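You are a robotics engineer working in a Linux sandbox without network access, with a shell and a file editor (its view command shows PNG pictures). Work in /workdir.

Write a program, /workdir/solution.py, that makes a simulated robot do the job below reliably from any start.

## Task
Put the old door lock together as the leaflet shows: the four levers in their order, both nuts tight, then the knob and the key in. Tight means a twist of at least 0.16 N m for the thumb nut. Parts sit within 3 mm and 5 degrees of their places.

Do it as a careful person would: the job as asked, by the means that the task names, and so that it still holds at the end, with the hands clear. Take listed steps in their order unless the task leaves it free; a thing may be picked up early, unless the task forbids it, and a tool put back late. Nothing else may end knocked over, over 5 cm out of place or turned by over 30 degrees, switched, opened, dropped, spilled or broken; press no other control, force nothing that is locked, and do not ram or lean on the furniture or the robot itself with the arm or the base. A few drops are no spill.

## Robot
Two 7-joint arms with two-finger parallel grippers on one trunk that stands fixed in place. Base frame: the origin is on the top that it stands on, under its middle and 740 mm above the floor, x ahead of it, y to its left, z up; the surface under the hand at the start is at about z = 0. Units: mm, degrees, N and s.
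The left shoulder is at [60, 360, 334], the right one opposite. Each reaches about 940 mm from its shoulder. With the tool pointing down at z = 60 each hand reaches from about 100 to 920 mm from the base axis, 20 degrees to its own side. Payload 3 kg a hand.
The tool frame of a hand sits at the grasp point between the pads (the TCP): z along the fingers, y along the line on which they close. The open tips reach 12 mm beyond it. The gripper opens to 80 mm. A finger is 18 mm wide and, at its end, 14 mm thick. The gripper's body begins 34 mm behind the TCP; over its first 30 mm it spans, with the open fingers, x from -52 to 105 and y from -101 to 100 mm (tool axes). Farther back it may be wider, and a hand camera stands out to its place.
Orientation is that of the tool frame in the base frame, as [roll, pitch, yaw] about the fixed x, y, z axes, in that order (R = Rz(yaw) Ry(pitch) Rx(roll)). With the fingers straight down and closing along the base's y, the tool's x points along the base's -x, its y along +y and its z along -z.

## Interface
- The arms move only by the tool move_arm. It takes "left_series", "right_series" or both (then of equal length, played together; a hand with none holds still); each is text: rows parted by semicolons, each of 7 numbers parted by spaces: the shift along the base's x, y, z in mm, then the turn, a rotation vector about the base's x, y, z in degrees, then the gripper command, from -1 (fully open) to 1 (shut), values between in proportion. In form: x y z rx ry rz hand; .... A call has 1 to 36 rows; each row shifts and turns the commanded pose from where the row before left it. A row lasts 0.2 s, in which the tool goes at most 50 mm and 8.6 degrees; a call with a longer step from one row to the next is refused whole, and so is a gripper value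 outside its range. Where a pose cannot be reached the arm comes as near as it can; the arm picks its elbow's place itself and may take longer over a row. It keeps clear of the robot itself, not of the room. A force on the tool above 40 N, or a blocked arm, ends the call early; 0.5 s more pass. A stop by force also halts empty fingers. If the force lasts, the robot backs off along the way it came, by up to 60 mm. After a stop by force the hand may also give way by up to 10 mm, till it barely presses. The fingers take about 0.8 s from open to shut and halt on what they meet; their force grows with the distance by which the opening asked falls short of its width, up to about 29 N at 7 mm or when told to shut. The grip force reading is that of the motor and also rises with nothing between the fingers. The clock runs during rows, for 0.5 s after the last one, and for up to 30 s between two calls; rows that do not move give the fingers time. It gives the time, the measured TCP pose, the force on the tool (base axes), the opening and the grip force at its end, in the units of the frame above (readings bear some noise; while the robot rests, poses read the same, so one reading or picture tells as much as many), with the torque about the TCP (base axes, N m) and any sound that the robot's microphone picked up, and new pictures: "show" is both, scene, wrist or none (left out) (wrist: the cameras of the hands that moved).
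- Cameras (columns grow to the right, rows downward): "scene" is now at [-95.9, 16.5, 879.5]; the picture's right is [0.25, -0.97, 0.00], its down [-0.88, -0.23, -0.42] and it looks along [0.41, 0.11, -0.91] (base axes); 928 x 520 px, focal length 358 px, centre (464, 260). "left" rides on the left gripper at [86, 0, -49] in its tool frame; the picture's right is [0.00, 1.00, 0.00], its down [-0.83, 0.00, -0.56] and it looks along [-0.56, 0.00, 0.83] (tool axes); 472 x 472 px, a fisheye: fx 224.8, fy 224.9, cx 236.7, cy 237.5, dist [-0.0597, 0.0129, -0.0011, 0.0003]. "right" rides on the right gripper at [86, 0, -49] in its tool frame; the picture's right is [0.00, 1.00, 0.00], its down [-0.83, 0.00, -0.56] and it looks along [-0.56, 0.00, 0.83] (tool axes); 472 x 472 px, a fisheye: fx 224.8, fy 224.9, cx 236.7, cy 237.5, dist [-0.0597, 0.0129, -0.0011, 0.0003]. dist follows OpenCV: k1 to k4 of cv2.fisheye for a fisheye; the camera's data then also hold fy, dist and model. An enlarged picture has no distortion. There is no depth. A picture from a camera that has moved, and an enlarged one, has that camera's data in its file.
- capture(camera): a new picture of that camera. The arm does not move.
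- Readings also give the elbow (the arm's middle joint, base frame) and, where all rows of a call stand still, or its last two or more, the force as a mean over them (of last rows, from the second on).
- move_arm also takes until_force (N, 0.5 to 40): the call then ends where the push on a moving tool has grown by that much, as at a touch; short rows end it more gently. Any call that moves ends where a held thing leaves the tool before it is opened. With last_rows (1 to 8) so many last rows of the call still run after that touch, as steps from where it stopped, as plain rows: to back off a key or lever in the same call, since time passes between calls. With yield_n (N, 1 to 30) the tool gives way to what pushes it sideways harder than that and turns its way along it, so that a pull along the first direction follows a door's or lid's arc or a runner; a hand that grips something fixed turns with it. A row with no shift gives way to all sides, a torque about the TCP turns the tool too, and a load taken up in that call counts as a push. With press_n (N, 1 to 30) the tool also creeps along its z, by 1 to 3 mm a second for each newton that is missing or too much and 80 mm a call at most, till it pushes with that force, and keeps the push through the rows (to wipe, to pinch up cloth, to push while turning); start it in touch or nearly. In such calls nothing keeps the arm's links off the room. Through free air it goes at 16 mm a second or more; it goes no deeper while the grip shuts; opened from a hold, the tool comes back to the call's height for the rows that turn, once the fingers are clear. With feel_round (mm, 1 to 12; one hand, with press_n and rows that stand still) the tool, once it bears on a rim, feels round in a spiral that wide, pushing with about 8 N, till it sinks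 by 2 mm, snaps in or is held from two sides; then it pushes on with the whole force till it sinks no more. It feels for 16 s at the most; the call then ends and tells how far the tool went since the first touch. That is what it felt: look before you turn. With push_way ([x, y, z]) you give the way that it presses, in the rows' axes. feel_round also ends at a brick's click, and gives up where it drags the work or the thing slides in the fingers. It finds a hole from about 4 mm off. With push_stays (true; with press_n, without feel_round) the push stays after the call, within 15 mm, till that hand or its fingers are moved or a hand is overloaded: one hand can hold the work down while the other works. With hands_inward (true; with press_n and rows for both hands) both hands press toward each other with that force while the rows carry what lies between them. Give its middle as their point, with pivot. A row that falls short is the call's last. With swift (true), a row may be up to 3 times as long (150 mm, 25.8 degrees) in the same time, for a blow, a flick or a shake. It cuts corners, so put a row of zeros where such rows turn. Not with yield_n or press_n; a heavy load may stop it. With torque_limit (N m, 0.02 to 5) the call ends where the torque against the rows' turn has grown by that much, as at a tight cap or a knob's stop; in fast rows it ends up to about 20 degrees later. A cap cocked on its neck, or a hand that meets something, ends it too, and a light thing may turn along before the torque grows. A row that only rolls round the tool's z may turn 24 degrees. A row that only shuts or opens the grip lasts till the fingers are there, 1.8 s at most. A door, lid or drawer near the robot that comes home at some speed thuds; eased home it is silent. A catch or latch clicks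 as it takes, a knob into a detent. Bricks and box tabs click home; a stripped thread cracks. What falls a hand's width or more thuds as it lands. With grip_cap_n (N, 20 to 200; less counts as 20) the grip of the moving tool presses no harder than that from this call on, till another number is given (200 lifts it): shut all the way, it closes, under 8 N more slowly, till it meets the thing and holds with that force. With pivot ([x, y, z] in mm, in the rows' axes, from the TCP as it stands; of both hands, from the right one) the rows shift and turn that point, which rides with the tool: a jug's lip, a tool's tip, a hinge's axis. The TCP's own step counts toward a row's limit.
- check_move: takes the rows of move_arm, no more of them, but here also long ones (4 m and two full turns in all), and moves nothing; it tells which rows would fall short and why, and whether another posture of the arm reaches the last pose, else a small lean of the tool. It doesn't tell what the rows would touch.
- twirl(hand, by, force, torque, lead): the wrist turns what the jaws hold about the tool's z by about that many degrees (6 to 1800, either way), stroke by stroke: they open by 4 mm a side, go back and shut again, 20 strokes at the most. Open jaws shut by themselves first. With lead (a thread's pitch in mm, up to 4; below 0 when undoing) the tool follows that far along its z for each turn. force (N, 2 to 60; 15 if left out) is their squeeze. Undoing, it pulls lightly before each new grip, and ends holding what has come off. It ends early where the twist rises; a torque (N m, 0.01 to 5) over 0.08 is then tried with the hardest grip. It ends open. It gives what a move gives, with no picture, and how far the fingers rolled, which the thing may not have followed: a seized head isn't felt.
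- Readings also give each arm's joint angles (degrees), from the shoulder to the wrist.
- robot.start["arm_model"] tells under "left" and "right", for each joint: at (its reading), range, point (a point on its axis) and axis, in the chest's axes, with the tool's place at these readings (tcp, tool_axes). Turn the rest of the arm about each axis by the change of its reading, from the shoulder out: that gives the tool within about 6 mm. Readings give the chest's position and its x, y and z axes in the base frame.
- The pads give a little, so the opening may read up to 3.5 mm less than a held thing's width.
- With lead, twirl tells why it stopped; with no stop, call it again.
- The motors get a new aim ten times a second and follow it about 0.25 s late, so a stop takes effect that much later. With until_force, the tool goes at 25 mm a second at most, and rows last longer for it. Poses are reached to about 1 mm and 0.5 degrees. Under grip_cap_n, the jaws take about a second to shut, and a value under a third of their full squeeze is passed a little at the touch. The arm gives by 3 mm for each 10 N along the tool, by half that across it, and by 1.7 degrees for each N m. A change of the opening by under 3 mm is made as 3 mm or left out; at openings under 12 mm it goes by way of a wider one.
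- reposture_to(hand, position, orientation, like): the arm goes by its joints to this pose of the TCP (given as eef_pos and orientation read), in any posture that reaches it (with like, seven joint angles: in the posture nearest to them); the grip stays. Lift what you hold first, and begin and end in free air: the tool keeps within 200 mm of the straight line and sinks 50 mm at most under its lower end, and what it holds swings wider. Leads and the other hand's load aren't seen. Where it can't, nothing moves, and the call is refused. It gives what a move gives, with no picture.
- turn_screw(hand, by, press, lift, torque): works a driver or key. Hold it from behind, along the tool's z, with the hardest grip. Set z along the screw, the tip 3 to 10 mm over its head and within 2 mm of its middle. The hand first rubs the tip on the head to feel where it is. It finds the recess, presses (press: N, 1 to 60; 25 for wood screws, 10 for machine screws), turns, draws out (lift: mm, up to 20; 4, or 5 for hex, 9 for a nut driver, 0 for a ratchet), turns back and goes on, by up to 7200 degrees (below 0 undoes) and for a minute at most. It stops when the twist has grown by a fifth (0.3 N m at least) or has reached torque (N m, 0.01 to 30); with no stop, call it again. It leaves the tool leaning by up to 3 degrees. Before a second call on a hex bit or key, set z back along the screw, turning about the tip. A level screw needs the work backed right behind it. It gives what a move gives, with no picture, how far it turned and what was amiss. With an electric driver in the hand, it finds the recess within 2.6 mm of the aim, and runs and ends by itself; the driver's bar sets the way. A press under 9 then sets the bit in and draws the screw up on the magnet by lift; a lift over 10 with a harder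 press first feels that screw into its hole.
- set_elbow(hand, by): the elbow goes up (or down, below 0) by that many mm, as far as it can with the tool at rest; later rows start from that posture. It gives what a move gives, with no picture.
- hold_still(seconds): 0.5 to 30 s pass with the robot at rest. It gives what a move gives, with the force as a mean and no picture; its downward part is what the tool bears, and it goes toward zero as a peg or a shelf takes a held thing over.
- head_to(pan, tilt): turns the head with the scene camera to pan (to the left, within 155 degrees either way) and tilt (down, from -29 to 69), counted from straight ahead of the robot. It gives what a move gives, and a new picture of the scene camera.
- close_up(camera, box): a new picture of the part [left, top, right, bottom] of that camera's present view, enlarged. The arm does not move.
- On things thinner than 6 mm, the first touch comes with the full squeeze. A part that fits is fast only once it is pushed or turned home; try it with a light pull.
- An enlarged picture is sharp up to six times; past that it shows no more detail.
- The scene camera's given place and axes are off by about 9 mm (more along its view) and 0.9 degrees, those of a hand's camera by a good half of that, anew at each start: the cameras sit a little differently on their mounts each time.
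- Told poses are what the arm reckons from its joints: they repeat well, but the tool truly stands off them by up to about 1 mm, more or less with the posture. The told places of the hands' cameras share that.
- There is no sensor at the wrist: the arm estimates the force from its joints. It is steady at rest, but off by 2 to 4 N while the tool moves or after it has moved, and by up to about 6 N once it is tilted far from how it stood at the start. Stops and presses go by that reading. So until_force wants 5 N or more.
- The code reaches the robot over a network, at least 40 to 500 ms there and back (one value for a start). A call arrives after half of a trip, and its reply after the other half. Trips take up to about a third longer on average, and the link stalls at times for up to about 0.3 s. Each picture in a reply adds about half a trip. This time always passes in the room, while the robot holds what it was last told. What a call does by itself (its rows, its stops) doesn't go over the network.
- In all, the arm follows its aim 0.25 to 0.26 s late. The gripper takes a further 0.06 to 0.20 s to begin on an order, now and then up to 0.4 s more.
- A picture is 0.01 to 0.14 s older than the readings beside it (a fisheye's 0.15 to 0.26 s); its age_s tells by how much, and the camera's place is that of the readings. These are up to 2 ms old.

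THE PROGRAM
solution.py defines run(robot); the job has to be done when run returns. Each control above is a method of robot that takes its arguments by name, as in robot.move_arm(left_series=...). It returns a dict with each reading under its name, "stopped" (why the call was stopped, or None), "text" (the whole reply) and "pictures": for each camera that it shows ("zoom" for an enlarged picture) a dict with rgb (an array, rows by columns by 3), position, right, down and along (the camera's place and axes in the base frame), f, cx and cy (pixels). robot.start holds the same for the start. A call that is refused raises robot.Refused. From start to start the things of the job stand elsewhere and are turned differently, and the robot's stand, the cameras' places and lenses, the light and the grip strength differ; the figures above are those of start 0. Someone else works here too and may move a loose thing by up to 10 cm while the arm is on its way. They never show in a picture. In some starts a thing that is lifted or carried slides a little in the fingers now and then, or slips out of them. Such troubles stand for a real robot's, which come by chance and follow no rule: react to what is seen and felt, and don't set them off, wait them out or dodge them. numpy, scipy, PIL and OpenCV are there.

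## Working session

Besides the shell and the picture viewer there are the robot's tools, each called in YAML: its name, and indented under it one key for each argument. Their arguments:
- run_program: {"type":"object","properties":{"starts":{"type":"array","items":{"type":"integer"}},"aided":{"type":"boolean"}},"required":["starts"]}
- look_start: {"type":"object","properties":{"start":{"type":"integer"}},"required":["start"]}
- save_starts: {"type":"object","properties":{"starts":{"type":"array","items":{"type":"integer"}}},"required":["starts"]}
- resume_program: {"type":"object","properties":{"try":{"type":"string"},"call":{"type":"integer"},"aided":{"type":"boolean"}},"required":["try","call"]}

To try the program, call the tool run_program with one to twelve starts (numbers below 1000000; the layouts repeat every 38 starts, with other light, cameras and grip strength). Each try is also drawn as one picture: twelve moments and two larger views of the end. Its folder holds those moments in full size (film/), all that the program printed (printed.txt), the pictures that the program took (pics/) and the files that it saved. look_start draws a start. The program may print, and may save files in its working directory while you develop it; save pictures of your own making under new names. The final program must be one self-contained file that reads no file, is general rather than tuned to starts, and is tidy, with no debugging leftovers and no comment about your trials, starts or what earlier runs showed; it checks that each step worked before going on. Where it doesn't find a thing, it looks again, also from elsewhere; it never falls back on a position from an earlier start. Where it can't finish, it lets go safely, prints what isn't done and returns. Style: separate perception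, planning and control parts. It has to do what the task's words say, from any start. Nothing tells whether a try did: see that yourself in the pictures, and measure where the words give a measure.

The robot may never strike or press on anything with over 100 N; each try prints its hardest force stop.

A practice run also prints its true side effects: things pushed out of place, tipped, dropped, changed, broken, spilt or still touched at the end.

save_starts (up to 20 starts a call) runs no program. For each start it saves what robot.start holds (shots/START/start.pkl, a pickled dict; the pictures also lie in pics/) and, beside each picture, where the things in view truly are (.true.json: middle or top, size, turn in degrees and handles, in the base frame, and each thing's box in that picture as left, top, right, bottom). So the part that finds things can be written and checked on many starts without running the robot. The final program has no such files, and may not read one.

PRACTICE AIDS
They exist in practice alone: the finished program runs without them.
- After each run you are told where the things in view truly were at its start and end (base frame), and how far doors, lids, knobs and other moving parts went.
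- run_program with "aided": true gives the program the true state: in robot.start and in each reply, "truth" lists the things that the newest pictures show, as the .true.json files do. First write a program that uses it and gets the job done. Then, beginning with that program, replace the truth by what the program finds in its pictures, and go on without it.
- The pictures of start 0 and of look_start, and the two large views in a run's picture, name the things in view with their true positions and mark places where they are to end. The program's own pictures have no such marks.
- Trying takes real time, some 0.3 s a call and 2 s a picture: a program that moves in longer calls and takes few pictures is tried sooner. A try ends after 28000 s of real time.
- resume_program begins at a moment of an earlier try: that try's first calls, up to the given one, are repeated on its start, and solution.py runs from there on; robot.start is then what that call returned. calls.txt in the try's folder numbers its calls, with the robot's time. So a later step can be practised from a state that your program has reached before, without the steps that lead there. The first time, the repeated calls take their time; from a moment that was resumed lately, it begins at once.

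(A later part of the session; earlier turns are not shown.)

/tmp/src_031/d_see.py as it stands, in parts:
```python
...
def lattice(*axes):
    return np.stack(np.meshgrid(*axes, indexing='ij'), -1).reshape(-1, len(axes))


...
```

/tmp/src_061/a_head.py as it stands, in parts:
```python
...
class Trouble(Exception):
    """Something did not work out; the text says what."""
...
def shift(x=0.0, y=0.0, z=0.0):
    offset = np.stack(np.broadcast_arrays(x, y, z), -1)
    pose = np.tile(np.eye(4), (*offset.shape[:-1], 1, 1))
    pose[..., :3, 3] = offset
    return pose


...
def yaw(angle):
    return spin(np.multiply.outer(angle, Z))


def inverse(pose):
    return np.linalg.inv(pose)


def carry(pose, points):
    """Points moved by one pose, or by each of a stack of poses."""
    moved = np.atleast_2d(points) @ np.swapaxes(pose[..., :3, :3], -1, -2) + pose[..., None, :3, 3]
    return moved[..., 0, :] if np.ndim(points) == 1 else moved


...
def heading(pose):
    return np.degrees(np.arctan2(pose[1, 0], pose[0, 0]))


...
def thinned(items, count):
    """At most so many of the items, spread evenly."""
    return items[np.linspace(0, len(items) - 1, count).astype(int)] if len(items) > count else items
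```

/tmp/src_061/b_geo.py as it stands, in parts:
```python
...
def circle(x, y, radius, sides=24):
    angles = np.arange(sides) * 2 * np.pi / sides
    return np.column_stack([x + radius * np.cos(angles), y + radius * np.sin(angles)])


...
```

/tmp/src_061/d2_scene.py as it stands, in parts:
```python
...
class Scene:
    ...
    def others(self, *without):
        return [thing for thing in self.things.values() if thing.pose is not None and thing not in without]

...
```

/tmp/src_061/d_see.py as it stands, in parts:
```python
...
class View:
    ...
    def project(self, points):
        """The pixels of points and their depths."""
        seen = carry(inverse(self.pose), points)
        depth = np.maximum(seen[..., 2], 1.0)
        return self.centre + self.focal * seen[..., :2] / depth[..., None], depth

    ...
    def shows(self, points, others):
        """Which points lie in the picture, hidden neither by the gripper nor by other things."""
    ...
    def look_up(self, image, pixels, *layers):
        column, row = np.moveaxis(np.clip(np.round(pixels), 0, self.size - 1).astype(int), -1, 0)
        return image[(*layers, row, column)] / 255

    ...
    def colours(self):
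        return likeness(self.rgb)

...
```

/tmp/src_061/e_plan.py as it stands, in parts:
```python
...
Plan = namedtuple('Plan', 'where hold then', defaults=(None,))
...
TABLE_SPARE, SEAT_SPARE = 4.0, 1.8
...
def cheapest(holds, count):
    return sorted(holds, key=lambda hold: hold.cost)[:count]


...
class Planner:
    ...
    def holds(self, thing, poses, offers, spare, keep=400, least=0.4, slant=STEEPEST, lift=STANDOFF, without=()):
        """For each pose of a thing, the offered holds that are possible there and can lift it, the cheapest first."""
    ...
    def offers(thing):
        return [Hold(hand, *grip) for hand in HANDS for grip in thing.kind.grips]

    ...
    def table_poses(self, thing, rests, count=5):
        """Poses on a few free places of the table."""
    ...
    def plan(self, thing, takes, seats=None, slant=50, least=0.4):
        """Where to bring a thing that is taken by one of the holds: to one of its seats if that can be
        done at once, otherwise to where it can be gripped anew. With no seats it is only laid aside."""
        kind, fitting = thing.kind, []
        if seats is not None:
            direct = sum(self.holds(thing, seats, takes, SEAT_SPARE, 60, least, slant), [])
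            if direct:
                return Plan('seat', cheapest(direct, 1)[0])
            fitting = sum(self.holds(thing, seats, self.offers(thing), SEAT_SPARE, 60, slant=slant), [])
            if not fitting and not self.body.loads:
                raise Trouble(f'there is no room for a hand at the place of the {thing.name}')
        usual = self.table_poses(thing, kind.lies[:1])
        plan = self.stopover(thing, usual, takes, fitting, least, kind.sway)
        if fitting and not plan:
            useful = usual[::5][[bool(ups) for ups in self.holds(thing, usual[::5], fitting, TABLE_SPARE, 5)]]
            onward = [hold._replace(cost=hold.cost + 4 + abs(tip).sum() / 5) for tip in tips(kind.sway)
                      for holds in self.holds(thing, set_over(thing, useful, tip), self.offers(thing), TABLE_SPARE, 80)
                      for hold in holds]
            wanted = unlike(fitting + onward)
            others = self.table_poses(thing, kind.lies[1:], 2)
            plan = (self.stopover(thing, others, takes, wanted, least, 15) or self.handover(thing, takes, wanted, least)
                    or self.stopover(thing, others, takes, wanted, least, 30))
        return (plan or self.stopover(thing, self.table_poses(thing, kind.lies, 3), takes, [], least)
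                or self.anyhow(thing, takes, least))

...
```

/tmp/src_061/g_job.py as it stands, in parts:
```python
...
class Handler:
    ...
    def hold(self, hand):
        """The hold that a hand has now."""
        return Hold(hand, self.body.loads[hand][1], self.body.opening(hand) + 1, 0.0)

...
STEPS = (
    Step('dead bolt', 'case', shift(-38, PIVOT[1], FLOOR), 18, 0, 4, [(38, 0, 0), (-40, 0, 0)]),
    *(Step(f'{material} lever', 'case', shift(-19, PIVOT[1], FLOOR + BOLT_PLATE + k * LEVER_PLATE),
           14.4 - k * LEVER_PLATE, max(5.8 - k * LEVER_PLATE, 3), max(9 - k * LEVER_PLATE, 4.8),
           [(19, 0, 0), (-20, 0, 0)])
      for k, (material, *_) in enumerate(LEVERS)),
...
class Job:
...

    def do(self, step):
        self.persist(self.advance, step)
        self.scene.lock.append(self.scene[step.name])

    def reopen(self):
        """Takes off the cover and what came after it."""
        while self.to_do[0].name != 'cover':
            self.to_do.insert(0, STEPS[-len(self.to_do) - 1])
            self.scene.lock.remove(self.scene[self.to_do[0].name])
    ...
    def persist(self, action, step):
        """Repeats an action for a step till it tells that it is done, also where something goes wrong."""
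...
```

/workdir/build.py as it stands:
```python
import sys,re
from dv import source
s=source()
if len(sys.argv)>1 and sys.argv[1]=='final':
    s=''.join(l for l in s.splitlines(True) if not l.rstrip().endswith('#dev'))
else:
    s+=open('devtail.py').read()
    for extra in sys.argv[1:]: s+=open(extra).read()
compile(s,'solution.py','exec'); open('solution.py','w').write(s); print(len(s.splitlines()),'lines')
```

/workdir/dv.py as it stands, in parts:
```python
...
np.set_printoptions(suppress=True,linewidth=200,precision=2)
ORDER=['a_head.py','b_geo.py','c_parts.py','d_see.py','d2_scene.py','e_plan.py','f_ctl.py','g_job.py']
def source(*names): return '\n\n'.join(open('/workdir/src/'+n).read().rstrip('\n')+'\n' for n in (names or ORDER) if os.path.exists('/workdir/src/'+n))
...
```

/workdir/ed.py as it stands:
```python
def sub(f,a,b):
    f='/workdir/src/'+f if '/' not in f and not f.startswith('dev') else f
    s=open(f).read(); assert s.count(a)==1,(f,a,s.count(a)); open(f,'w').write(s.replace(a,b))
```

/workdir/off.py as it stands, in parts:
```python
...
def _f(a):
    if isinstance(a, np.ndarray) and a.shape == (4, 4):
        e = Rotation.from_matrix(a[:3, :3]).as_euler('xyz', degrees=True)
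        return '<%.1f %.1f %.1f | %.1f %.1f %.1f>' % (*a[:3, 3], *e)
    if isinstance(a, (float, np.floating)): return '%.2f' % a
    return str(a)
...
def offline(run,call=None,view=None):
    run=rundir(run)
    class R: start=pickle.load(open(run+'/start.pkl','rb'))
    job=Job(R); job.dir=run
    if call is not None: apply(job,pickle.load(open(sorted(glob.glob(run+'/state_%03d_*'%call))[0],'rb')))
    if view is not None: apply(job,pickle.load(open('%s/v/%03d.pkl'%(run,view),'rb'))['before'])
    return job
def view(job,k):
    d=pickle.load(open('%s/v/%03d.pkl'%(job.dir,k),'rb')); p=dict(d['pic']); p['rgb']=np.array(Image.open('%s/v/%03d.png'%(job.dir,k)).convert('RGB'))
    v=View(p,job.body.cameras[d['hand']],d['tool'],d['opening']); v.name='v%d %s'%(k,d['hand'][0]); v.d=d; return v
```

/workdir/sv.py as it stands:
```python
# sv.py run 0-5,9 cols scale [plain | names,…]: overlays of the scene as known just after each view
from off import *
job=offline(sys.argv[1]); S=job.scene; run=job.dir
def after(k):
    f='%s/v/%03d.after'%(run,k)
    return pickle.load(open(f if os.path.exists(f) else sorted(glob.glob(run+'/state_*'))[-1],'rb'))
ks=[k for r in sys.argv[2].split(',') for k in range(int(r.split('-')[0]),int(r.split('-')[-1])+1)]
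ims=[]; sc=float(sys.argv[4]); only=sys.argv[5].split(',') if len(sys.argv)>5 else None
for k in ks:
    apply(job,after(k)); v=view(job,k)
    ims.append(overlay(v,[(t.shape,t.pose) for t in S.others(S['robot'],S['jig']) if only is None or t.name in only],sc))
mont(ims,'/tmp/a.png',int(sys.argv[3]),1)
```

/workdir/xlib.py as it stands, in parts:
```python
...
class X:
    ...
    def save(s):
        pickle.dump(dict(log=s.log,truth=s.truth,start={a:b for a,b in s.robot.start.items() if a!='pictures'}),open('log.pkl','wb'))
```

```bash
cd /workdir; cat > /tmp/e.py <<'EOF'
from ed import sub
sub('g_job.py','''    def do(self, step):
        self.persist(self.advance, step)
        self.scene.lock.append(self.scene[step.name])
''','''    def do(self, step):
        """Brings a part to its place. Its height and tilt there follow from what it rests on."""
        self.persist(self.advance, step)
        thing, seat = self.scene[step.name], self.seat(step)
        miss = inverse(seat) @ thing.pose
        thing.pose = seat @ shift(*miss[:2, 3]) @ yaw(heading(miss))
        self.scene.lock.append(thing)
''')
sub('e_plan.py','''        if seats is not None:
            direct = sum(self.holds(thing, seats, takes, SEAT_SPARE, 60, least, slant), [])
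            if direct:
                return Plan('seat', cheapest(direct, 1)[0])
            fitting = sum(self.holds(thing, seats, self.offers(thing), SEAT_SPARE, 60, slant=slant), [])
            if not fitting and not self.body.loads:
                raise Trouble(f'there is no room for a hand at the place of the {thing.name}')
''','''        for keep in () if seats is None else (60, 400):
            direct = sum(self.holds(thing, seats, takes, SEAT_SPARE, keep, least, slant), [])
            if direct:
                return Plan('seat', cheapest(direct, 1)[0])
            fitting = sum(self.holds(thing, seats, self.offers(thing), SEAT_SPARE, keep, slant=slant), [])
            if fitting:
                break
        if seats is not None and not fitting and not self.body.loads:
            raise Trouble(f'there is no room for a hand at the place of the {thing.name}')
''')
EOF
python3 /tmp/e.py
cat > /tmp/t.py <<'EOF'
from off import *
from off import _f
job=offline('062_start77',view=92)
P=job.planner; s=job.scene
step=[t for t in STEPS if t.name=='copper lever'][0]
th=s['copper lever']
seats=shift(z=step.drop)@job.seats(step)
print(len(sum(P.holds(th,seats,P.offers(th),SEAT_SPARE,60,slant=50),[])), len(sum(P.holds(th,seats,P.offers(th),SEAT_SPARE,400,slant=50),[])))
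takes,spare=P.takes(th)
pl=P.plan(th,takes,seats,50); print(pl.where,_f(pl.hold.grip),pl.hold.cost)
for st in STEPS[:3]:
    thing,seat=s[st.name],job.seat(st)
    miss=inverse(seat)@thing.pose
    print(st.name,_f(miss))
    thing.pose=seat@shift(*miss[:2,3])@yaw(heading(miss))
print(len(sum(P.holds(th,seats,P.offers(th),SEAT_SPARE,60,slant=50),[])), len(sum(P.holds(th,seats,P.offers(th),SEAT_SPARE,400,slant=50),[])))
takes,spare=P.takes(th)
pl=P.plan(th,takes,seats,50); print(pl.where,_f(pl.hold.grip),pl.hold.cost)
EOF
OPENBLAS_NUM_THREADS=1 python3 -c "exec(open('/tmp/t.py').read())"
```

```text
0 156
seat <2.5 0.0 13.2 | 180.0 -15.0 180.0> 10.719606185535557
dead bolt <-1.0 -0.2 2.0 | 0.1 -0.6 0.1>
brass lever <-0.0 -0.3 1.0 | -0.3 0.4 0.1>
steel lever <-0.5 -0.1 1.0 | 0.3 0.6 -0.0>
24 182
table <3.0 0.0 9.2 | 180.0 0.0 180.0> 1.7275891772071437
```

```bash
cd /workdir; python3 build.py; rm -rf /tmp/src_063; cp -r src /tmp/src_063
```

```text
2820 lines
```

run_program:
  starts: [77,95,96,97,98,99]
  aided: true

```text
start 77: the program ran to its end; ended at 1489 s after 710 calls; force stops 0; side effects: none; picture: runs/063_start77/film.png
truly, at the start (base frame, mm): dead bolt middle [220.0, 598.0, 13.0], turned 168.0 degrees; brass lock lever middle [316.0, 577.0, 16.0], turned -19.0 degrees; steel lock lever middle [284.0, 482.0, 16.0], turned -19.0 degrees; copper lock lever middle [332.0, 624.0, 16.0], turned -19.0 degrees; black lock lever middle [300.0, 530.0, 16.0], turned -19.0 degrees; latch bolt middle [236.0, 242.0, 6.0], turned 106.0 degrees; brass follower middle [440.0, 354.0, 11.0], turned -103.0 degrees; lock cover middle [176.0, 32.0, 9.0], turned 111.0 degrees; white door knob middle [299.0, -232.0, 33.0], turned 147.0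 degrees; iron door key middle [393.0, -120.0, 43.0], turned -108.0 degrees; thumb nut middle [315.0, -84.0, 8.0], turned -14.0 degrees; thumb nut middle [370.0, 53.0, 8.0], turned -77.0 degrees; leaflet middle [639.0, 77.0, 133.0], turned -94.0 degrees; lock parts board middle [294.0, 505.0, 8.0], turned -109.0 degrees; lock case middle [350.0, 200.0, 30.0], turned -90.0 degrees; knob block middle [408.0, -74.0, 13.0], turned -108.0 degrees
truly, at the end (base frame, mm): dead bolt middle [328.0, 240.0, 24.0], turned -90.0 degrees; brass lock lever middle [328.0, 220.0, 20.0], turned -89.0 degrees; steel lock lever middle [328.0, 219.0, 23.0], turned -89.0 degrees; copper lock lever middle [328.0, 219.0, 25.0], turned -90.0 degrees; black lock lever middle [328.0, 220.0, 28.0], turned -90.0 degrees; latch bolt middle [374.0, 217.0, 22.0], turned -90.0 degrees; brass follower middle [351.0, 161.0, 27.0], turned -90.0 degrees; lock cover middle [351.0, 201.0, 43.0], turned -89.0 degrees; white door knob middle [350.0, 161.0, 53.0], turned 180.0 degrees; iron door key middle [355.0, 228.0, 54.0], turned -90.0 degrees; thumb nut middle [356.0, 258.0, 45.0], turned 92.0 degrees; thumb nut middle [317.0, 144.0, 45.0], turned 57.0 degrees

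start 95: the program ran to its end; ended at 1269 s after 583 calls; force stops 0; side effects: none; picture: runs/063_start95/film.png
truly, at the start (base frame, mm): dead bolt middle [499.0, 318.0, 8.0], turned -164.0 degrees; brass lock lever middle [316.0, 447.0, 16.0], turned -17.0 degrees; steel lock lever middle [286.0, 352.0, 16.0], turned -17.0 degrees; copper lock lever middle [331.0, 495.0, 16.0], turned -17.0 degrees; black lock lever middle [301.0, 399.0, 16.0], turned -17.0 degrees; latch bolt middle [172.0, 2.0, 6.0], turned 137.0 degrees; brass follower middle [255.0, 15.0, 11.0], turned 19.0 degrees; lock cover middle [136.0, -113.0, 9.0], turned -73.0 degrees; white door knob middle [440.0, -149.0, 33.0], turned -43.0 degrees; iron door key middle [418.0, -289.0, 43.0], turned -82.0 degrees; thumb nut middle [303.0, -164.0, 8.0], turned 20.0 degrees; thumb nut middle [275.0, -253.0, 8.0], turned 50.0 degrees; leaflet middle [620.0, -22.0, 133.0], turned -100.0 degrees; lock parts board middle [296.0, 375.0, 8.0], turned -107.0 degrees; lock case middle [350.0, 50.0, 30.0], turned -90.0 degrees; knob block middle [411.0, -241.0, 13.0], turned -82.0 degrees
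truly, at the end (base frame, mm): dead bolt middle [328.0, 88.0, 24.0], turned -90.0 degrees; brass lock lever middle [328.0, 69.0, 20.0], turned -91.0 degrees; steel lock lever middle [328.0, 70.0, 23.0], turned -91.0 degrees; copper lock lever middle [328.0, 70.0, 25.0], turned -91.0 degrees; black lock lever middle [328.0, 69.0, 28.0], turned -90.0 degrees; latch bolt middle [374.0, 66.0, 22.0], turned -90.0 degrees; brass follower middle [349.0, 10.0, 27.0], turned 89.0 degrees; lock cover middle [350.0, 50.0, 43.0], turned -91.0 degrees; white door knob middle [350.0, 10.0, 53.0], turned -1.0 degrees; iron door key middle [356.0, 77.0, 54.0], turned -90.0 degrees; thumb nut middle [356.0, 108.0, 45.0], turned -101.0 degrees; thumb nut middle [315.0, -5.0, 45.0], turned -34.0 degrees

start 96: the program ran to its end; ended at 2144 s after 821 calls; force stops 0; side effects: none; picture: runs/063_start96/film.png
truly, at the start (base frame, mm): dead bolt middle [224.0, 205.0, 8.0], turned -38.0 degrees; brass lock lever middle [361.0, 454.0, 16.0], turned -5.0 degrees; steel lock lever middle [351.0, 354.0, 16.0], turned -5.0 degrees; copper lock lever middle [365.0, 503.0, 16.0], turned -5.0 degrees; black lock lever middle [355.0, 404.0, 16.0], turned -5.0 degrees; latch bolt middle [289.0, 400.0, 15.0], turned 49.0 degrees; brass follower middle [451.0, -13.0, 11.0], turned 42.0 degrees; lock cover middle [300.0, -177.0, 9.0], turned -97.0 degrees; white door knob middle [118.0, -64.0, 33.0], turned 139.0 degrees; iron door key middle [441.0, -236.0, 43.0], turned -88.0 degrees; thumb nut middle [229.0, 88.0, 8.0], turned 71.0 degrees; thumb nut middle [328.0, -369.0, 8.0], turned -58.0 degrees; leaflet middle [617.0, -19.0, 133.0], turned -81.0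 degrees; knob block middle [439.0, -188.0, 13.0], turned -88.0 degrees; lock parts board middle [355.0, 378.0, 8.0], turned -95.0 degrees; lock case middle [350.0, 50.0, 30.0], turned -90.0 degrees
truly, at the end (base frame, mm): dead bolt middle [328.0, 89.0, 24.0], turned -90.0 degrees; brass lock lever middle [328.0, 68.0, 20.0], turned -91.0 degrees; steel lock lever middle [328.0, 68.0, 23.0], turned -90.0 degrees; copper lock lever middle [328.0, 68.0, 25.0], turned -91.0 degrees; black lock lever middle [328.0, 68.0, 28.0], turned -91.0 degrees; latch bolt middle [374.0, 65.0, 22.0], turned -90.0 degrees; brass follower middle [349.0, 9.0, 27.0], turned 90.0 degrees; lock cover middle [349.0, 49.0, 43.0], turned -90.0 degrees; white door knob middle [350.0, 9.0, 53.0], turned 90.0 degrees; iron door key middle [354.0, 76.0, 54.0], turned -89.0 degrees; thumb nut middle [315.0, -7.0, 45.0], turned -32.0 degrees; thumb nut middle [355.0, 107.0, 45.0], turned 44.0 degrees

start 97: the program ran to its end; ended at 543 s after 228 calls; force stops 0; side effects: none; picture: runs/063_start97/film.png
truly, at the start (base frame, mm): dead bolt middle [201.0, 3.0, 10.0], turned -78.0 degrees; brass lock lever middle [387.0, 260.0, 16.0], turned 7.0 degrees; steel lock lever middle [398.0, 161.0, 16.0], turned 7.0 degrees; copper lock lever middle [381.0, 309.0, 16.0], turned 8.0 degrees; black lock lever middle [392.0, 211.0, 16.0], turned 6.0 degrees; latch bolt middle [376.0, 266.0, 24.0], turned -66.0 degrees; brass follower middle [332.0, 390.0, 11.0], turned -100.0 degrees; lock cover middle [160.0, -103.0, 9.0], turned -107.0 degrees; white door knob middle [361.0, -216.0, 33.0], turned 9.0 degrees; iron door key middle [440.0, -402.0, 43.0],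 turned -73.0 degrees; thumb nut middle [210.0, -232.0, 8.0], turned 94.0 degrees; thumb nut middle [331.0, -348.0, 8.0], turned -130.0 degrees; leaflet middle [617.0, -23.0, 133.0], turned -85.0 degrees; lock parts board middle [397.0, 186.0, 8.0], turned -83.0 degrees; lock case middle [350.0, -100.0, 30.0], turned -90.0 degrees; knob block middle [426.0, -355.0, 13.0], turned -73.0 degrees
truly, at the end (base frame, mm): dead bolt middle [329.0, -62.0, 24.0], turned -90.0 degrees; brass lock lever middle [387.0, 260.0, 16.0], turned 7.0 degrees; steel lock lever middle [398.0, 161.0, 16.0], turned 7.0 degrees; copper lock lever middle [382.0, 309.0, 16.0], turned 8.0 degrees; black lock lever middle [392.0, 211.0, 16.0], turned 6.0 degrees; latch bolt middle [590.0, 340.0, 6.0], turned -90.0 degrees; brass follower middle [332.0, 390.0, 11.0], turned -100.0 degrees; lock cover middle [160.0, -103.0, 9.0], turned -107.0 degrees; white door knob middle [361.0, -216.0, 33.0], turned 9.0 degrees; iron door key middle [440.0, -402.0, 43.0], turned -73.0 degrees; thumb nut middle [210.0, -232.0, 8.0], turned 94.0 degrees; thumb nut middle [331.0, -348.0, 8.0], turned -130.0 degrees
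Stopped, because the brass lever does not come to its place (what a hand holds cannot be laid down). Not done: brass lever, steel lever, copper lever, black lever, follower, latch, cover, first nut, second nut, knob, key.

start 98: the program ran to its end; ended at 1218 s after 558 calls; force stops 0; side effects: none; picture: runs/063_start98/film.png
truly, at the start (base frame, mm): dead bolt middle [180.0, 62.0, 8.0], turned 129.0 degrees; brass lock lever middle [343.0, 304.0, 16.0], turned -6.0 degrees; steel lock lever middle [332.0, 204.0, 16.0], turned -6.0 degrees; copper lock lever middle [348.0, 353.0, 16.0], turned -6.0 degrees; black lock lever middle [338.0, 254.0, 16.0], turned -6.0 degrees; latch bolt middle [286.0, 188.0, 17.0], turned 111.0 degrees; brass follower middle [447.0, -253.0, 11.0], turned 123.0 degrees; lock cover middle [261.0, -379.0, 9.0], turned -12.0 degrees; white door knob middle [181.0, -73.0, 33.0], turned -136.0 degrees; iron door key middle [447.0, -441.0, 43.0], turned -72.0 degrees; thumb nut middle [428.0, -518.0, 8.0], turned 97.0 degrees; thumb nut middle [297.0, -254.0, 8.0], turned 147.0 degrees; leaflet middle [613.0, -72.0, 133.0], turned -93.0 degrees; knob block middle [433.0, -394.0, 13.0], turned -72.0 degrees; lock case middle [350.0, -100.0, 30.0], turned -90.0 degrees; lock parts board middle [337.0, 229.0, 8.0], turned -96.0 degrees
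truly, at the end (base frame, mm): dead bolt middle [327.0, -63.0, 24.0], turned -90.0 degrees; brass lock lever middle [328.0, -82.0, 20.0], turned -91.0 degrees; steel lock lever middle [327.0, -81.0, 23.0], turned -90.0 degrees; copper lock lever middle [328.0, -82.0, 25.0], turned -90.0 degrees; black lock lever middle [328.0, -82.0, 28.0], turned -90.0 degrees; latch bolt middle [374.0, -85.0, 22.0], turned -90.0 degrees; brass follower middle [350.0, -140.0, 27.0], turned -90.0 degrees; lock cover middle [350.0, -100.0, 43.0], turned -90.0 degrees; white door knob middle [350.0, -140.0, 53.0], turned 0.0 degrees; iron door key middle [355.0, -72.0, 54.0], turned -89.0 degrees; thumb nut middle [315.0, -156.0, 45.0], turned -85.0 degrees; thumb nut middle [355.0, -42.0, 45.0], turned -99.0 degrees

start 99: the program ran to its end; ended at 1716 s after 684 calls; force stops 0; side effects: none; picture: runs/063_start99/film.png
truly, at the start (base frame, mm): dead bolt middle [470.0, 342.0, 13.0], turned 129.0 degrees; brass lock lever middle [367.0, 364.0, 16.0], turned -16.0 degrees; steel lock lever middle [340.0, 268.0, 16.0], turned -16.0 degrees; copper lock lever middle [381.0, 412.0, 16.0], turned -16.0 degrees; black lock lever middle [353.0, 316.0, 16.0], turned -16.0 degrees; latch bolt middle [188.0, 37.0, 6.0], turned -121.0 degrees; brass follower middle [204.0, 221.0, 11.0], turned 152.0 degrees; lock cover middle [252.0, -327.0, 9.0], turned -110.0 degrees; white door knob middle [476.0, -474.0, 33.0], turned -110.0 degrees; iron door key middle [409.0, -329.0, 43.0], turned -84.0 degrees; thumb nut middle [455.0, -166.0, 8.0], turned -60.0 degrees; thumb nut middle [275.0, -183.0, 8.0], turned 55.0 degrees; leaflet middle [603.0, -10.0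, 133.0], turned -92.0 degrees; lock parts board middle [348.0, 292.0, 8.0], turned -106.0 degrees; lock case middle [350.0, -50.0, 30.0], turned -90.0 degrees; knob block middle [404.0, -281.0, 13.0], turned -84.0 degrees
truly, at the end (base frame, mm): dead bolt middle [328.0, -12.0, 24.0], turned -91.0 degrees; brass lock lever middle [328.0, -31.0, 20.0], turned -90.0 degrees; steel lock lever middle [328.0, -31.0, 23.0], turned -89.0 degrees; copper lock lever middle [327.0, -31.0, 25.0], turned -88.0 degrees; black lock lever middle [328.0, -31.0, 28.0], turned -90.0 degrees; lock cover middle [350.0, -50.0, 43.0], turned -90.0 degrees; white door knob middle [350.0, -89.0, 53.0], turned -90.0 degrees; iron door key middle [355.0, -22.0, 54.0], turned -90.0 degrees; thumb nut middle [315.0, -106.0, 45.0], turned -44.0 degrees; thumb nut middle [356.0, 8.0, 45.0], turned -29.0 degrees
```

```bash
cd /workdir; ./sm.sh 063 80 900; python3 fin.py 063; cat lc.sh sm.sh
```

```text
--- runs/063_start77 [710 v223 2154s] ===== end (49
[136 v59] then table;[207 v79] felt [-0.98 2.13 6.14 -0.53 -0.32 0.06] [1.7, -2.6, 2.1];[253 v93] then table;[277 v100] then table;[305 v107] then hand;[498 v170] felt [-0.58 -2.03 4.75 0.28 -0.01 -0.5 ] [1.6, -2.1, -0.9];

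--- runs/063_start95 [581 v190 1908s] ===== end (45

--- runs/063_start96 [821 v271 2724s] ===== end (49
[158 v67] in the way latch;[172 v70] then table;[313 v112] ! the follower slipped out of the fingers ;[337 v118] ! the fingers do not get to the follower ;[359 v122] ! the fingers do not get to the follower ;[377 v126] ! the fingers do not get to the follower ;[423 v150] ! the fingers do not get to the follower ;[435 v154] ! the fingers do not get to the follower ;[452 v158] ! the fingers do not get to the follower ;[471 v163] then hand;[525 v180] then table;[601 v211] ! the first nut is no longer where it was ;[740 v250] ! the key slipped out of the fingers ;

--- runs/063_start97 [228 v91 718s] ===== end (514 
[183 v87] in the way latch;[194 v90] then table;[196 v91] ! there is no way to bring the latch anywhere ;[198 v91] ! what a hand holds cannot be laid down ;[199 v91] ! what a hand holds cannot be laid down ;[200 v91] ! what a hand holds cannot be laid down ;[201 v91] ! what a hand holds cannot be laid down ;[202 v91] ! what a hand holds cannot be laid down ;[203 v91] ! what a hand holds cannot be laid down ;[204 v91] ! what a hand holds cannot be laid down ;[205 v91] ! what a hand holds cannot be laid down ;[206 v91] ! what a hand holds cannot be laid down ;[207 v91] ! what a hand holds cannot be laid down ;[208 v91] ! what a hand holds cannot be laid down ;[209 v91] ! what a hand holds cannot be laid down ;[210 v91] ! what a hand holds cannot be laid down ;[211 v91] ! what a hand holds cannot be laid down ;[212 v91] ! what a hand holds cannot be laid down ;[213 v91] ! what a hand holds 

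--- runs/063_start98 [557 v182 1943s] ===== end (47
[329 v117] felt [ 1.97 1.24 1.19 -2.16 -0.19 0.29] [0.1, 0.0, 0.8];

--- runs/063_start99 [684 v226 2872s] ===== end (47
[243 v90] felt [-0.57 0.61 3.15 0.08 0.09 -0.12] [-2.6, 1.1, -0.9];[477 v163] then table;[557 v191] felt [ 0.28 -0.75 4.86 0.11 0.05 -0. ] [0.3, -0.5, 1.6];

063_start77 dea 2/0/0 bra 1/1/0 ste 1/1/0 cop 1/0/180! bla 1/0/0 lat 1/0/0 fol 1/0/0 cov 1/1/0 kno 1/0/0 key 1/0/0 [45.0, 45.0]
063_start95 dea 1/1/0 bra 1/0/0 ste 1/0/0 cop 1/0/0 bla 1/1/0 lat 0/1/0 fol 0/0/0 cov 0/0/0 kno 1/0/0 key 1/1/0 [45.0, 45.0]
063_start96 dea 2/0/0 bra 1/-1/0 ste 1/0/0 cop 1/-1/0 bla 1/-1/0 lat 1/0/0 fol 0/0/0 cov 0/0/0 kno 1/0/0 key 1/1/0 [45.0, 45.0]
063_start97 dea 0/0/0 bra 346/7/0! ste 252/7/0! cop 394/8/0! bla 299/6/0! lat 478/0/1! fol 531/-10/0! cov 194/-17/0! kno 79/9/0! key 341/17/0! [8.0, 8.0]
063_start98 dea 1/0/0 bra 1/-1/0 ste 0/0/0 cop 1/0/0 bla 1/0/0 lat 1/0/0 fol 1/0/0 cov 1/0/0 kno 1/0/0 key 1/1/0 [45.0, 45.0]
063_start99 dea 0/-1/0 bra 0/0/0 ste 0/1/0 cop 1/2/0 bla 0/0/0 lat 0/-1/0 fol 1/-2/0 cov 0/0/0 kno 1/0/0 key 0/0/0 [45.0, 45.0]
#!/bin/bash
# lc.sh RUN from to [width]: short log between two call numbers
f=$(ls -d runs/$1* | head -1)/log.txt
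awk -F'[[ ]' -v a=$2 -v b=$3 '/^\[[0-9]+ v/ && $2>=a && $2<=b' $f | grep -v -E "${SKIP:-track|place |approach|flat|candidate|spindle|settled|hover|force on the tool changed|\] bit}" | sed -E 's/ +/ /g; s/\[ /[/g; s/ ([0-9]+)s\]/]/; s/(plan [a-z ]*<[^>]*> [0-9.]* [0-9.]*).*/\1/; s/; the commanded.*//; s/\.0\b//g; s/(refine.*>) (\[[0-9.]* [0-9.]*).*/\1 \2/' | cut -c1-${4:-140}
#!/bin/bash
# sm.sh RUN: troubles of every start of a run
for d in $(ls -d runs/$1_start* | sort -V); do echo "--- $d $(tail -1 $d/log.txt | cut -c1-30)"; grep -E 'TROUBLE|SLIP|Traceback|Error|in the way|\] felt|then (table|hand)' $d/log.txt | grep -v 'SLIP' | sed -E 's/ v([0-9]+) [0-9]+s\]/ v\1]/; s/ +/ /g; s/(then \w+).*/\1/; s/TROUBLE/!/' | cut -c1-${2:-90} | tr '\n' ';' | cut -c1-${3:-900}; echo; done
```

```bash
cd /workdir; grep -n "" runs/063_start97/printed.txt | tail -n 120 | cut -c1-220
```

```text
1:Stopped, because the brass lever does not come to its place (what a hand holds cannot be laid down). Not done: brass lever, steel lever, copper lever, black lever, follower, latch, cover, first nut, second nut, knob, k
```

```bash
cd /workdir; cat fin.py; grep -n "def lever_kind" -A32 src/c_parts.py; SKIP='track|approach|flat|candidate|spindle|settled|hover|force on the tool changed|\] bit' ./lc.sh 063_start97 175 200 200
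```

```text
# fin.py RUNGLOB: last known truth of each part against its seat (case frame)
import sys,glob,pickle,numpy as np
SEAT={'dead bolt':(-38,-22,24),'brass lock':(-19,-22,20),'steel lock':(-19,-22,23),'copper lock':(-19,-22,25),'black lock':(-19,-22,28),'latch':(-16.1,24.1,22),'follower':(40,0,27),'cover':(0,0,43),'door knob':(40,0,53),'door key':(-28,5,54)}
for run in sorted(r for g in sys.argv[1:] for r in glob.glob('runs/'+g+'*')):
    last={}
    for f in sorted(glob.glob(run+'/v/*.pkl'))[-60:]:
        for t in pickle.load(open(f,'rb'))['truth'] or []: last[t['name']+('%d'%(t['centre'][0]>last.get('lock case',{'centre':[0]})['centre'][0]-10) if 'nut' in t['name'] else '')]=t
    if 'lock case' not in last: continue
    c=last['lock case']; a=np.radians(c['yaw']); R=np.array([[np.cos(a),np.sin(a)],[-np.sin(a),np.cos(a)]]); out=[]
    for k,s in SEAT.items():
        t=[t for n,t in last.items() if k in n]
        if not t: out.append(k[:4]+'?'); continue
        t=t[0]; d=np.r_[R@(np.array(t['centre'][:2])-c['centre'][:2]),t['centre'][2]]-s
        y=(t['yaw']-c['yaw']+45)%90-45
        out.append('%s %.0f/%d/%d%s'%(k.split()[-1][:3] if 'door' in k else k[:3],np.linalg.norm(d),y,t['tilt'],'!' if np.linalg.norm(d)>2.4 or abs(y)>3 or t['tilt']>3 else ''))
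    print(run[5:],' '.join(out),[t['centre'][2] for n,t in last.items() if 'nut' in n])
213:def lever_kind(material, gate):
214-    half = [(-23.3, 3.3), (gate - 1.9, 3.3), (gate - 1.9, 5.7), (gate + 1.9, 5.7), (gate + 1.9, 3.3), (-10.6, 3.3)]
215-    window = [(x, -y) for x, y in half] + half[::-1]
216-    holes = [(outline, z, facing) for outline in (window, circle(19, 0, 3.45, 16))
217-             for z, facing in ((LEVER_PLATE, 1), (0, -1))]
218-    shape = Shape([prism(rounded(-29, 29, -10, 10, 5.4), 0, LEVER_PLATE, material)], holes, 1.5)
219-    sites = [Site((x, 0, LEVER_PLATE / 2), Y, 20, insets, cost + abs(x - 3) / 10, (abs(x) / 1.5, 0, 0))
220-             for x in (0, 3, 6.5, -5, 13, -13) for insets, cost in (((4, 2.9), 0), ((0.6,), 5))]
221-    sites.append(Site((0, 0, LEVER_PLATE / 2), X, 58, (2.9, 0.6), 6, (0, 4, 0)))
222-    sites += [Site((0, y, LEVER_PLATE / 2), Z, LEVER_PLATE, (2.5,), 6, (22, 0, 0)) for y in (7.5, -7.5)]
223-    return Kind(shape, [shift(z=LEVER_PLATE) @ roll(180)], sites=sites, leans=(-15, 15), sway=45, height=15)
224-
225-
226-SQUARE = rectangle(-4.13, 4.13, -4.13, 4.13)
227-# The follower's top, as it shows through the cover.
228-SOCKET = Shape([prism(circle(0, 0, 7.55), 20.2, 20.3, 'brass')], [(SQUARE, 20.3, 1)], 0.6)
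229-
230-
231-def follower_kind():
232-    shape = Shape([lathed(0, 0, [(9.05, 0), (9.05, 18.8), (7.55, 20.3)], 'brass', 32),
233-                   block(-3.1, 3.1, -21.9, 21.9, 4.9, 9.7, 'brass')], [(SQUARE, 20.3, 1), (SQUARE, 0, -1)], 1.2)
234-    sites = [Site((0, 0, 12), X, 18.1, (6.5,), 0, (0, 0, 4)), Site((0, 0, 15), X, 18.1, (3.5,), 0.7, turn=30),
235-             Site((0, 0, 10.15), Z, 20.3, (6.5,), 1)]
236-    sites += [Site((0, 0, 7.3), yaw(angle)[:3, 1], 44, (3, 1.2), 2 + abs(angle) / 10) for angle in range(-16, 17, 4)]
237-    return Kind(shape, [yaw(180)], (X, Z), sway=15, sites=sites)
238-
239-
240-def latch_kind():
241-    head = [(-71.5, -8), (-38.6, -8), (-38.6, 7.7), (-59.4, 7.7)]
242-    shape = Shape([prism(np.array(head), 0, 11.7, 'brass'), block(-38.6, 71.5, -3.75, 3.75, 0, 7.6, 'steel'),
243-                   block(64.3, 71.5, -15.7, -3.75, 0, 11.8, 'steel')], spacing=1.5)
244-    sites = [Site((x, 0, 3.8), across, 7.5, (2.5, 1), abs(x + 8) / 30, (9, 0, 0))
245-             for x in (-26, -12, 6, 18, 34, 50) for across in (Y, Z)]
[183 v87] refine brass lever 0.89 <386.9 259.6 15.4 | -1.9 0.3 6.9> [0.89 0.89
[183 v87] sits? brass lever [58.29 340.54 -4.49 0.19 -0.02 96.85]
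[183 v87] in the way latch
[183 v87] plan latch table left <18 0 13.3 | 180 0 180> 3.46 3.46
[192 v89] gap 7.50 7.50
[194 v90] then table <18.1 -0.2 12.8 | -179.5 -0.1 180> <594 340 5 | 0 0 -90>
[196 v91] place 16 142
[196 v91] TROUBLE there is no way to bring the latch anywhere 
[198 v91] TROUBLE what a hand holds cannot be laid down 
[199 v91] TROUBLE what a hand holds cannot be laid down 
[200 v91] TROUBLE what a hand holds cannot be laid down 
```

```bash
cd /workdir; ./lc.sh 063_start77 225 345 170
```

```text
[228 v88] aim [-0.14 -0.98 -21.05 -0.1 -0.79 0.25] grip <13.1 0.1 11.7 | -179.9 -28.7 179.5>
[235 v88] press [0.04 -0.32 3.55 -0.21 0.01 0.32] [2, 0.8, 0.1]
[239 v90] sits? steel lever [-0.18 -0.23 1.43 0.98 -0.07 0.68]
[239 v90] ===== copper lever (491 MB)
[239 v90] sits? copper lever [4.92 404.15 -8.71 -0.27 0.01 71.43]
[239 v90] plan copper lever table left <3 0 9.2 | 180 0 180> 1.42 1.73
[251 v92] gap 19.00 20
[253 v93] then table <3.7 0.1 7.9 | -179.8 0.2 -179.9> <210 -140 5 | 0 0 120>
[261 v95] set down <209.5 -138.9 4.6 | 0.1 -0 120.2>
[267 v97] refine copper lever 0.92 <209.1 -138.4 -0.6 | 0.6 -0 120> [0.92 0.92
[267 v97] sits? copper lever [-117.81 -358.49 -23.71 0.13 0.32 -149.92]
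[267 v97] plan copper lever table left <3 0 12.7 | 180 0 0> 5.28 5.59
[274 v99] deeper [-0.1 -0.06 -0.25 -0.17 -0.1 -0.43]
[275 v99] gap 19.00 20
[277 v100] then table <3.1 0 12 | -179.9 0.2 0> <210 -140 5 | 0 0 90>
[283 v102] set down <208.7 -140 0.5 | -0.1 -0.1 89.7>
[289 v104] refine copper lever 0.83 <209.1 -138.6 0.4 | -0.1 -0.4 89.8> [0.83 0.83
[289 v104] sits? copper lever [-117.85 -358.89 -23.71 179.8 -0.44 0.24]
[289 v104] plan copper lever hand left <0 0 12.7 | 180 0 90> 6.84 6.84
[302 v106] deeper [0.13 0.43 -0.26 -0.2 0.11 -0.18]
[303 v106] gap 57.10 58
[305 v107] then hand <0 -0.4 12.3 | 179.9 -0.3 90.4> <339.9 -1.1 300.6 | 121.2 -9.1 168.7>
[320 v112] gap 19.00 20
[324 v113] then seat <3.4 -0 -7.9 | -0 -0.2 0> <327 220 29.2 | -179.8 0.2 -90.1>
[330 v117] aim [0.24 -0.48 -17.56 0.09 0.04 -0.02] grip <3.2 -0 -7.8 | -0.1 -0.4 0>
[337 v117] press [-0.14 -0.22 2.06 -0.09 -0.04 0.02] [-0.6, -2.7, -2.4]
[341 v119] sits? copper lever [-0.34 -0.07 -0.13 0.22 -0.17 -0. ]
[341 v119] ===== black lever (491 MB)
[341 v119] sits? black lever [-27.22 310.81 -12.23 0.24 -0.25 71.27]
[341 v119] plan black lever seat left <3.5 0 14.1 | 180 -30 180> 7.89 11.19
```

```bash
cd /workdir; cat > /tmp/t.py <<'EOF'
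from off import *
from off import _f
job=offline('063_start97',view=90)
P=job.planner; s=job.scene
print(s.table, job.body.loads.keys())
th=s['latch']
for t in s.others(): print(t.name,_f(t.pose))
ps=P.table_poses(th,th.kind.lies[:1],10)
print([tuple(np.round(carry(p,th.shape.middle)[:2])) for p in ps[::12]])
print(th.shape.radius)
EOF
OPENBLAS_NUM_THREADS=1 python3 -c "exec(open('/tmp/t.py').read())"; python3 sv.py 063_start97 0,5,90 3 0.6
```

```text
(np.int64(-80), np.float64(790.0), np.int64(-750), np.int64(550)) dict_keys(['left'])
robot <0.0 0.0 0.0 | 0.0 0.0 0.0>
leaflet <616.6 -26.6 0.0 | 0.0 0.0 -85.0>
case <350.6 -99.9 12.5 | -0.1 -0.1 -90.0>
jig <350.6 -99.9 12.5 | -0.1 -0.1 -90.0>
cover <160.1 -102.4 0.0 | 0.0 0.0 -107.3>
knob <361.4 -215.9 0.0 | 0.0 0.0 80.6>
dead bolt <328.9 -61.9 16.5 | -0.1 -0.1 -90.0>
latch <594.2 339.6 69.6 | 0.1 -0.1 -90.0>
brass lever <386.9 259.6 15.0 | 0.0 0.0 6.9>
steel lever <398.6 160.8 15.0 | 0.0 0.0 6.9>
copper lever <381.6 309.3 15.0 | 0.0 0.0 8.2>
black lever <392.4 211.1 15.0 | 0.0 0.0 6.6>
board <395.7 185.6 0.0 | 0.0 0.0 -83.5>
follower <332.2 389.5 0.0 | 0.0 0.0 80.2>
first nut <331.3 -348.8 0.0 | 0.0 0.0 24.5>
second nut <210.6 -232.4 0.0 | 0.0 0.0 10.3>
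key block <426.0 -355.3 0.6 | 0.0 0.0 -72.8>
key <440.2 -401.2 5.0 | 0.0 0.0 -72.5>
[(np.float64(190.0), np.float64(120.0)), (np.float64(590.0), np.float64(340.0)), (np.float64(290.0), np.float64(-500.0)), (np.float64(590.0), np.float64(-520.0)), (np.float64(210.0), np.float64(240.0)), (np.float64(190.0), np.float64(-560.0)), (np.float64(590.0), np.float64(-380.0)), (np.float64(470.0), np.float64(-560.0)), (np.float64(230.0), np.float64(-400.0)), (np.float64(230.0), np.float64(360.0))]
72.69078345980321
```

View /tmp/a.png

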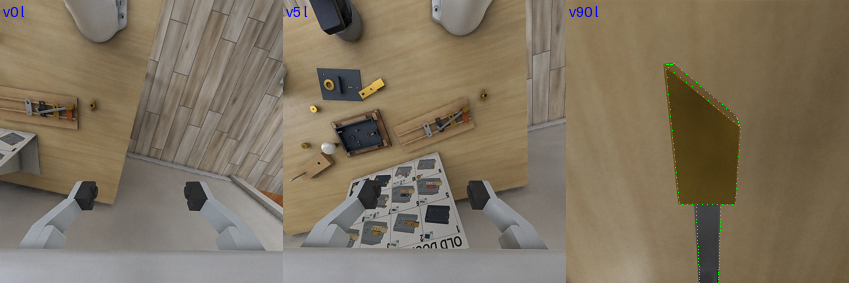

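```bash
cd /workdir; python3 sv.py 063_start97 91 1 1.3; ls runs/063_start97/v | tail -4; grep -n "wood" src/*.py | head -20; grep -h "\] place " runs/06[0-3]*/log.txt | awk '{print $(NF-1)"/"$NF}' | sort | uniq -c | sort -k2 -V | tr '\n' ' '
```

```text
089.png
090.after
090.pkl
090.png
src/c_parts.py:194:    solids = [block(-99.4, 99.4, -76.8, 76.8, -JIG_HEIGHT, 0, 'wood')]
src/c_parts.py:196:        solids.append(block(-50, 50, side * 53.8, side * 66.4, 0, 9, 'wood'))
src/c_parts.py:197:        solids += [block(end * 76, end * 89, side * 40.3, side * 66.3, 0, 9, 'wood') for end in (1, -1)]
src/c_parts.py:302:    rails = [block(-135, 135, y - 3, y + 3, 8, 15, 'wood') for y in (20, -20)]
src/c_parts.py:303:    return Kind(Shape([block(-150, 150, -58, 62, 0, 8, 'wood')] + rails, spacing=3))
src/c_parts.py:307:    return Kind(Shape([block(-80, 80, -30, 30, 0, 25, 'wood'), prism(circle(-40, 0, 5.3, 16), 24, 25.25, 'hole')]))
src/d_see.py:48:    wood = (1 - grey) * (1 - golden) * (1 - copper)
src/d_see.py:49:    light = bright - np.median(bright[wood > 0.5] if np.mean(wood > 0.5) > 0.05 else bright)
src/d_see.py:50:    maps = {'brass': golden * (1 - copper), 'copper': copper, 'wood': wood, 'paper': grey,
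src/d_see.py:311:    """A few points on top of a lying shape whose colours set it off from wood, the most telling first."""
src/d_see.py:313:    skin = skin[shape.skin_materials[skin] != 'wood']
src/d_see.py:333:        marks = telling_points(kind.shape, rest) or [(carry(rest, kind.shape.middle), 'wood')]
src/d_see.py:457:    """The rectangle (x0, x1, y0, y1) round the table top: where the views show the tint of the wood ahead."""
src/d_see.py:465:        sample = shown & ahead & (view.look_up(view.colours['wood'], pixels) > 0.5)
src/d_see.py:481:    """The leaflet's pose, by where paper borders on wood along its front sheet; and how clearly it does."""
src/d_see.py:491:            paper, wood = view.colours['paper'], view.colours['wood']
src/d_see.py:497:                contrast[:, k] += both * view.look_up(paper, inner) * view.look_up(wood, outer)
src/g_job.py:190:        """Whether bare wood shows where a held thing is to be laid."""
src/g_job.py:195:        odd = spots[view.look_up(view.colours['wood'], view.project(spots)[0]) < 0.2]
      1 0/6       1 0/60       1 0/86       1 0/190       1 0/206       1 0/226       1 0/231       1 0/235      13 0/240       1 1/61       1 1/76       1 1/141       1 1/144       1 1/197       1 1/199       1 1/208       1 1/226       1 2/145       1 2/149       1 2/171       1 2/192       1 3/163       1 4/133       1 4/147       1 5/87       1 7/150       1 8/152       2 12/158       1 12/160       1 13/158       1 13/160       1 16/142 Traceback (most recent call last):
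  File "/workdir/sv.py", line 10, in <module>
    apply(job,after(k)); v=view(job,k)
                           ~~~~^^^^^^^
  File "/workdir/off.py", line 31, in view
    d=pickle.load(open('%s/v/%03d.pkl'%(job.dir,k),'rb')); p=dict(d['pic']); p['rgb']=np.array(Image.open('%s/v/%03d.png'%(job.dir,k)).convert('RGB'))
                  ~~~~^^^^^^^^^^^^^^^^^^^^^^^^^^^^^^^^^^
FileNotFoundError: [Errno 2] No such file or directory: 'runs/063_start97/v/091.pkl'
```

View /tmp/a.png

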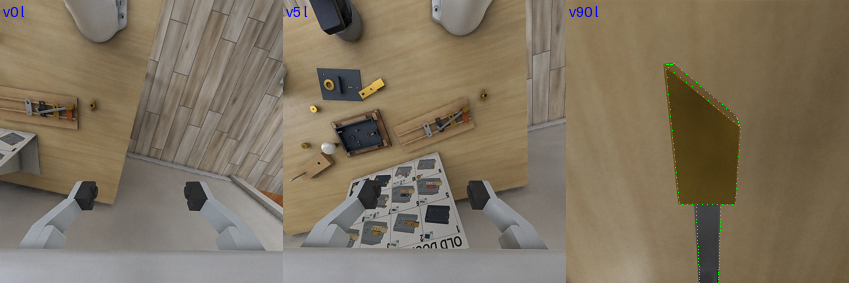

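```bash
cd /workdir; sed -n 30,125p src/d_see.py; cat > /tmp/t.py <<'EOF'
from off import *
from off import _f
job=offline('063_start97',view=90)
s=job.scene; thing=s['latch']; v=view(job,90)
pose=shift(594,340,5)@yaw(-90)
spots = carry(pose, thinned(thing.shape.cloud, 60))[:, None] * [1, 1, 0] + lattice((-15, 15), (-15, 15), [0])
spots = spots.reshape(-1, 3)
sh=v.shows(spots,[thing]); px=v.project(spots)[0]; w=v.look_up(v.colours['wood'],px)
im=np.array(Image.open(job.dir+'/v/090.png').convert('RGB'))
import cv2
m=cv2.cvtColor((np.clip(v.colours['wood'],0,1)*255).astype(np.uint8),cv2.COLOR_GRAY2RGB)
for p,a,b in zip(px,sh,w):
    cv2.circle(im,(int(p[0]),int(p[1])),2,(0,0,255) if not a else (255,0,0) if b<0.2 else (0,255,0),-1)
print(sh.sum(),(w[sh]<0.2).sum())
Image.fromarray(np.hstack([im,cv2.resize(m,im.shape[1::-1])])).save('/tmp/a.png')
EOF
OPENBLAS_NUM_THREADS=1 python3 -c "exec(open('/tmp/t.py').read())"
```

```text
        def miss(box):
            corners = cv2.fisheye.undistortPoints(rectangle(*box[[0, 2, 1, 3]])[None], self.matrix, self.bend)[0]
            return np.concatenate([corners.min(0), corners.max(0)]) - wanted

        first = cv2.fisheye.distortPoints(wanted.reshape(1, 2, 2), self.matrix, self.bend).ravel()
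        return [int(round(value)) for value in least_squares(miss, first).x]


def tints(rgb, blur):
    """How bright, how yellow and how ruddy each pixel is."""
    red, green, blue = np.moveaxis(np.log(cv2.GaussianBlur(rgb.astype(np.float32), (0, 0), blur) + 4), -1, 0)
    return green, green - blue, red - green - 0.3 * (green - blue)


def likeness(rgb):
    """For each material, how much each pixel looks like it, from 0 to 255."""
    bright, yellow, ruddy = tints(rgb, 0.7)
    grey, golden, copper = 1 - soft_step(yellow, 0.17, 0.3), soft_step(yellow, 0.48, 0.68), soft_step(ruddy, 0.22, 0.35)
    wood = (1 - grey) * (1 - golden) * (1 - copper)
    light = bright - np.median(bright[wood > 0.5] if np.mean(wood > 0.5) > 0.05 else bright)
    maps = {'brass': golden * (1 - copper), 'copper': copper, 'wood': wood, 'paper': grey,
            'steel': grey * soft_step(light, -0.75, -0.45), 'white': grey * soft_step(light, -0.45, -0.15),
            'black': grey * soft_step(light, -0.3, -0.6), 'hole': soft_step(light, -0.6, -1.0),
            'iron': soft_step(yellow, 0.22, 0.08) * soft_step(light, 0.1, -0.2),
            'mirror': np.maximum(grey, 0.6 * (1 - copper))}
    return {material: (255 * alike).astype(np.uint8) for material, alike in maps.items()}


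class View:
    """An enlarged picture, with the pose and the opening of the gripper that took it.

    The camera's place is reckoned from the tool's, which is told more exactly."""
    DIRECTIONS = 8

    def __init__(self, picture, camera, tool, opening):
        self.camera, self.tool, self.blinds = camera, tool, [(gripper_shape(round(opening)), tool)]
        self.focal = picture['f']
        self.centre = np.array([picture['cx'], picture['cy']]) - 0.5
        self.rgb = np.asarray(picture['rgb'])
        self.size = np.array(self.rgb.shape[1::-1])
        self.lab = cv2.GaussianBlur(cv2.cvtColor(self.rgb.astype(np.float32) / 255, cv2.COLOR_RGB2Lab), (0, 0), 0.8)
        self.faint = 0.6 + np.median(norm(np.diff(self.lab, axis=0)))
        self._spread_edges = {}

    @property
    def pose(self):
        return self.tool @ self.camera.mount

    @property
    def eye(self):
        return self.pose[:3, 3]

    def project(self, points):
        """The pixels of points and their depths."""
        seen = carry(inverse(self.pose), points)
        depth = np.maximum(seen[..., 2], 1.0)
        return self.centre + self.focal * seen[..., :2] / depth[..., None], depth

    def inside(self, pixels):
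        return np.all((pixels > 3) & (pixels < self.size - 4), -1)

    def shows(self, points, others):
        """Which points lie in the picture, hidden neither by the gripper nor by other things."""
        shown = self.inside(self.project(points)[0])
        for shape, pose in self.blinds + [(thing.shape, thing.pose) for thing in others]:
            local, eye = carry(inverse(pose), points), carry(inverse(pose), self.eye)
            near = shown & (norm(np.cross(unit(local - eye), shape.middle - eye)) < shape.radius)
            if near.any():
                shown[near] = ~shape.hides(local[near], eye)
        return shown

    def open_pixels(self, others):
        """An image that is 255 where the picture shows the table's plane and nothing hides it."""
        pixels = lattice(np.arange(self.size[1] // 4), np.arange(self.size[0] // 4))[:, ::-1] * 4 + 1.5
        rays = raised((pixels - self.centre) / self.focal, 1) @ self.pose[:3, :3].T
        shown = self.shows(self.eye - rays * self.eye[2] / np.minimum(rays[:, 2:], -0.05), others)
        return cv2.resize(255 * shown.astype(np.uint8).reshape(self.size[::-1] // 4), tuple(self.size))

    def look_up(self, image, pixels, *layers):
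        column, row = np.moveaxis(np.clip(np.round(pixels), 0, self.size - 1).astype(int), -1, 0)
        return image[(*layers, row, column)] / 255

    def colours(self):
        return likeness(self.rgb)

    def edges(self):
        """For each direction, how clearly an edge runs that way through each pixel."""
        down, right = np.gradient(self.lab, axis=(0, 1))
        difference, product = np.sum(right ** 2 - down ** 2, -1), np.sum(right * down, -1)
        power = np.hypot(difference, 2 * product)
        along = np.arctan2(2 * product, difference) / 2 + np.pi / 2
        clear = 255 * power / (power + (1.6 * self.faint) ** 2)
        return [(clear * np.cos(along - k * np.pi / self.DIRECTIONS) ** 16).astype(np.uint8)
                for k in range(self.DIRECTIONS)]
142 16
```

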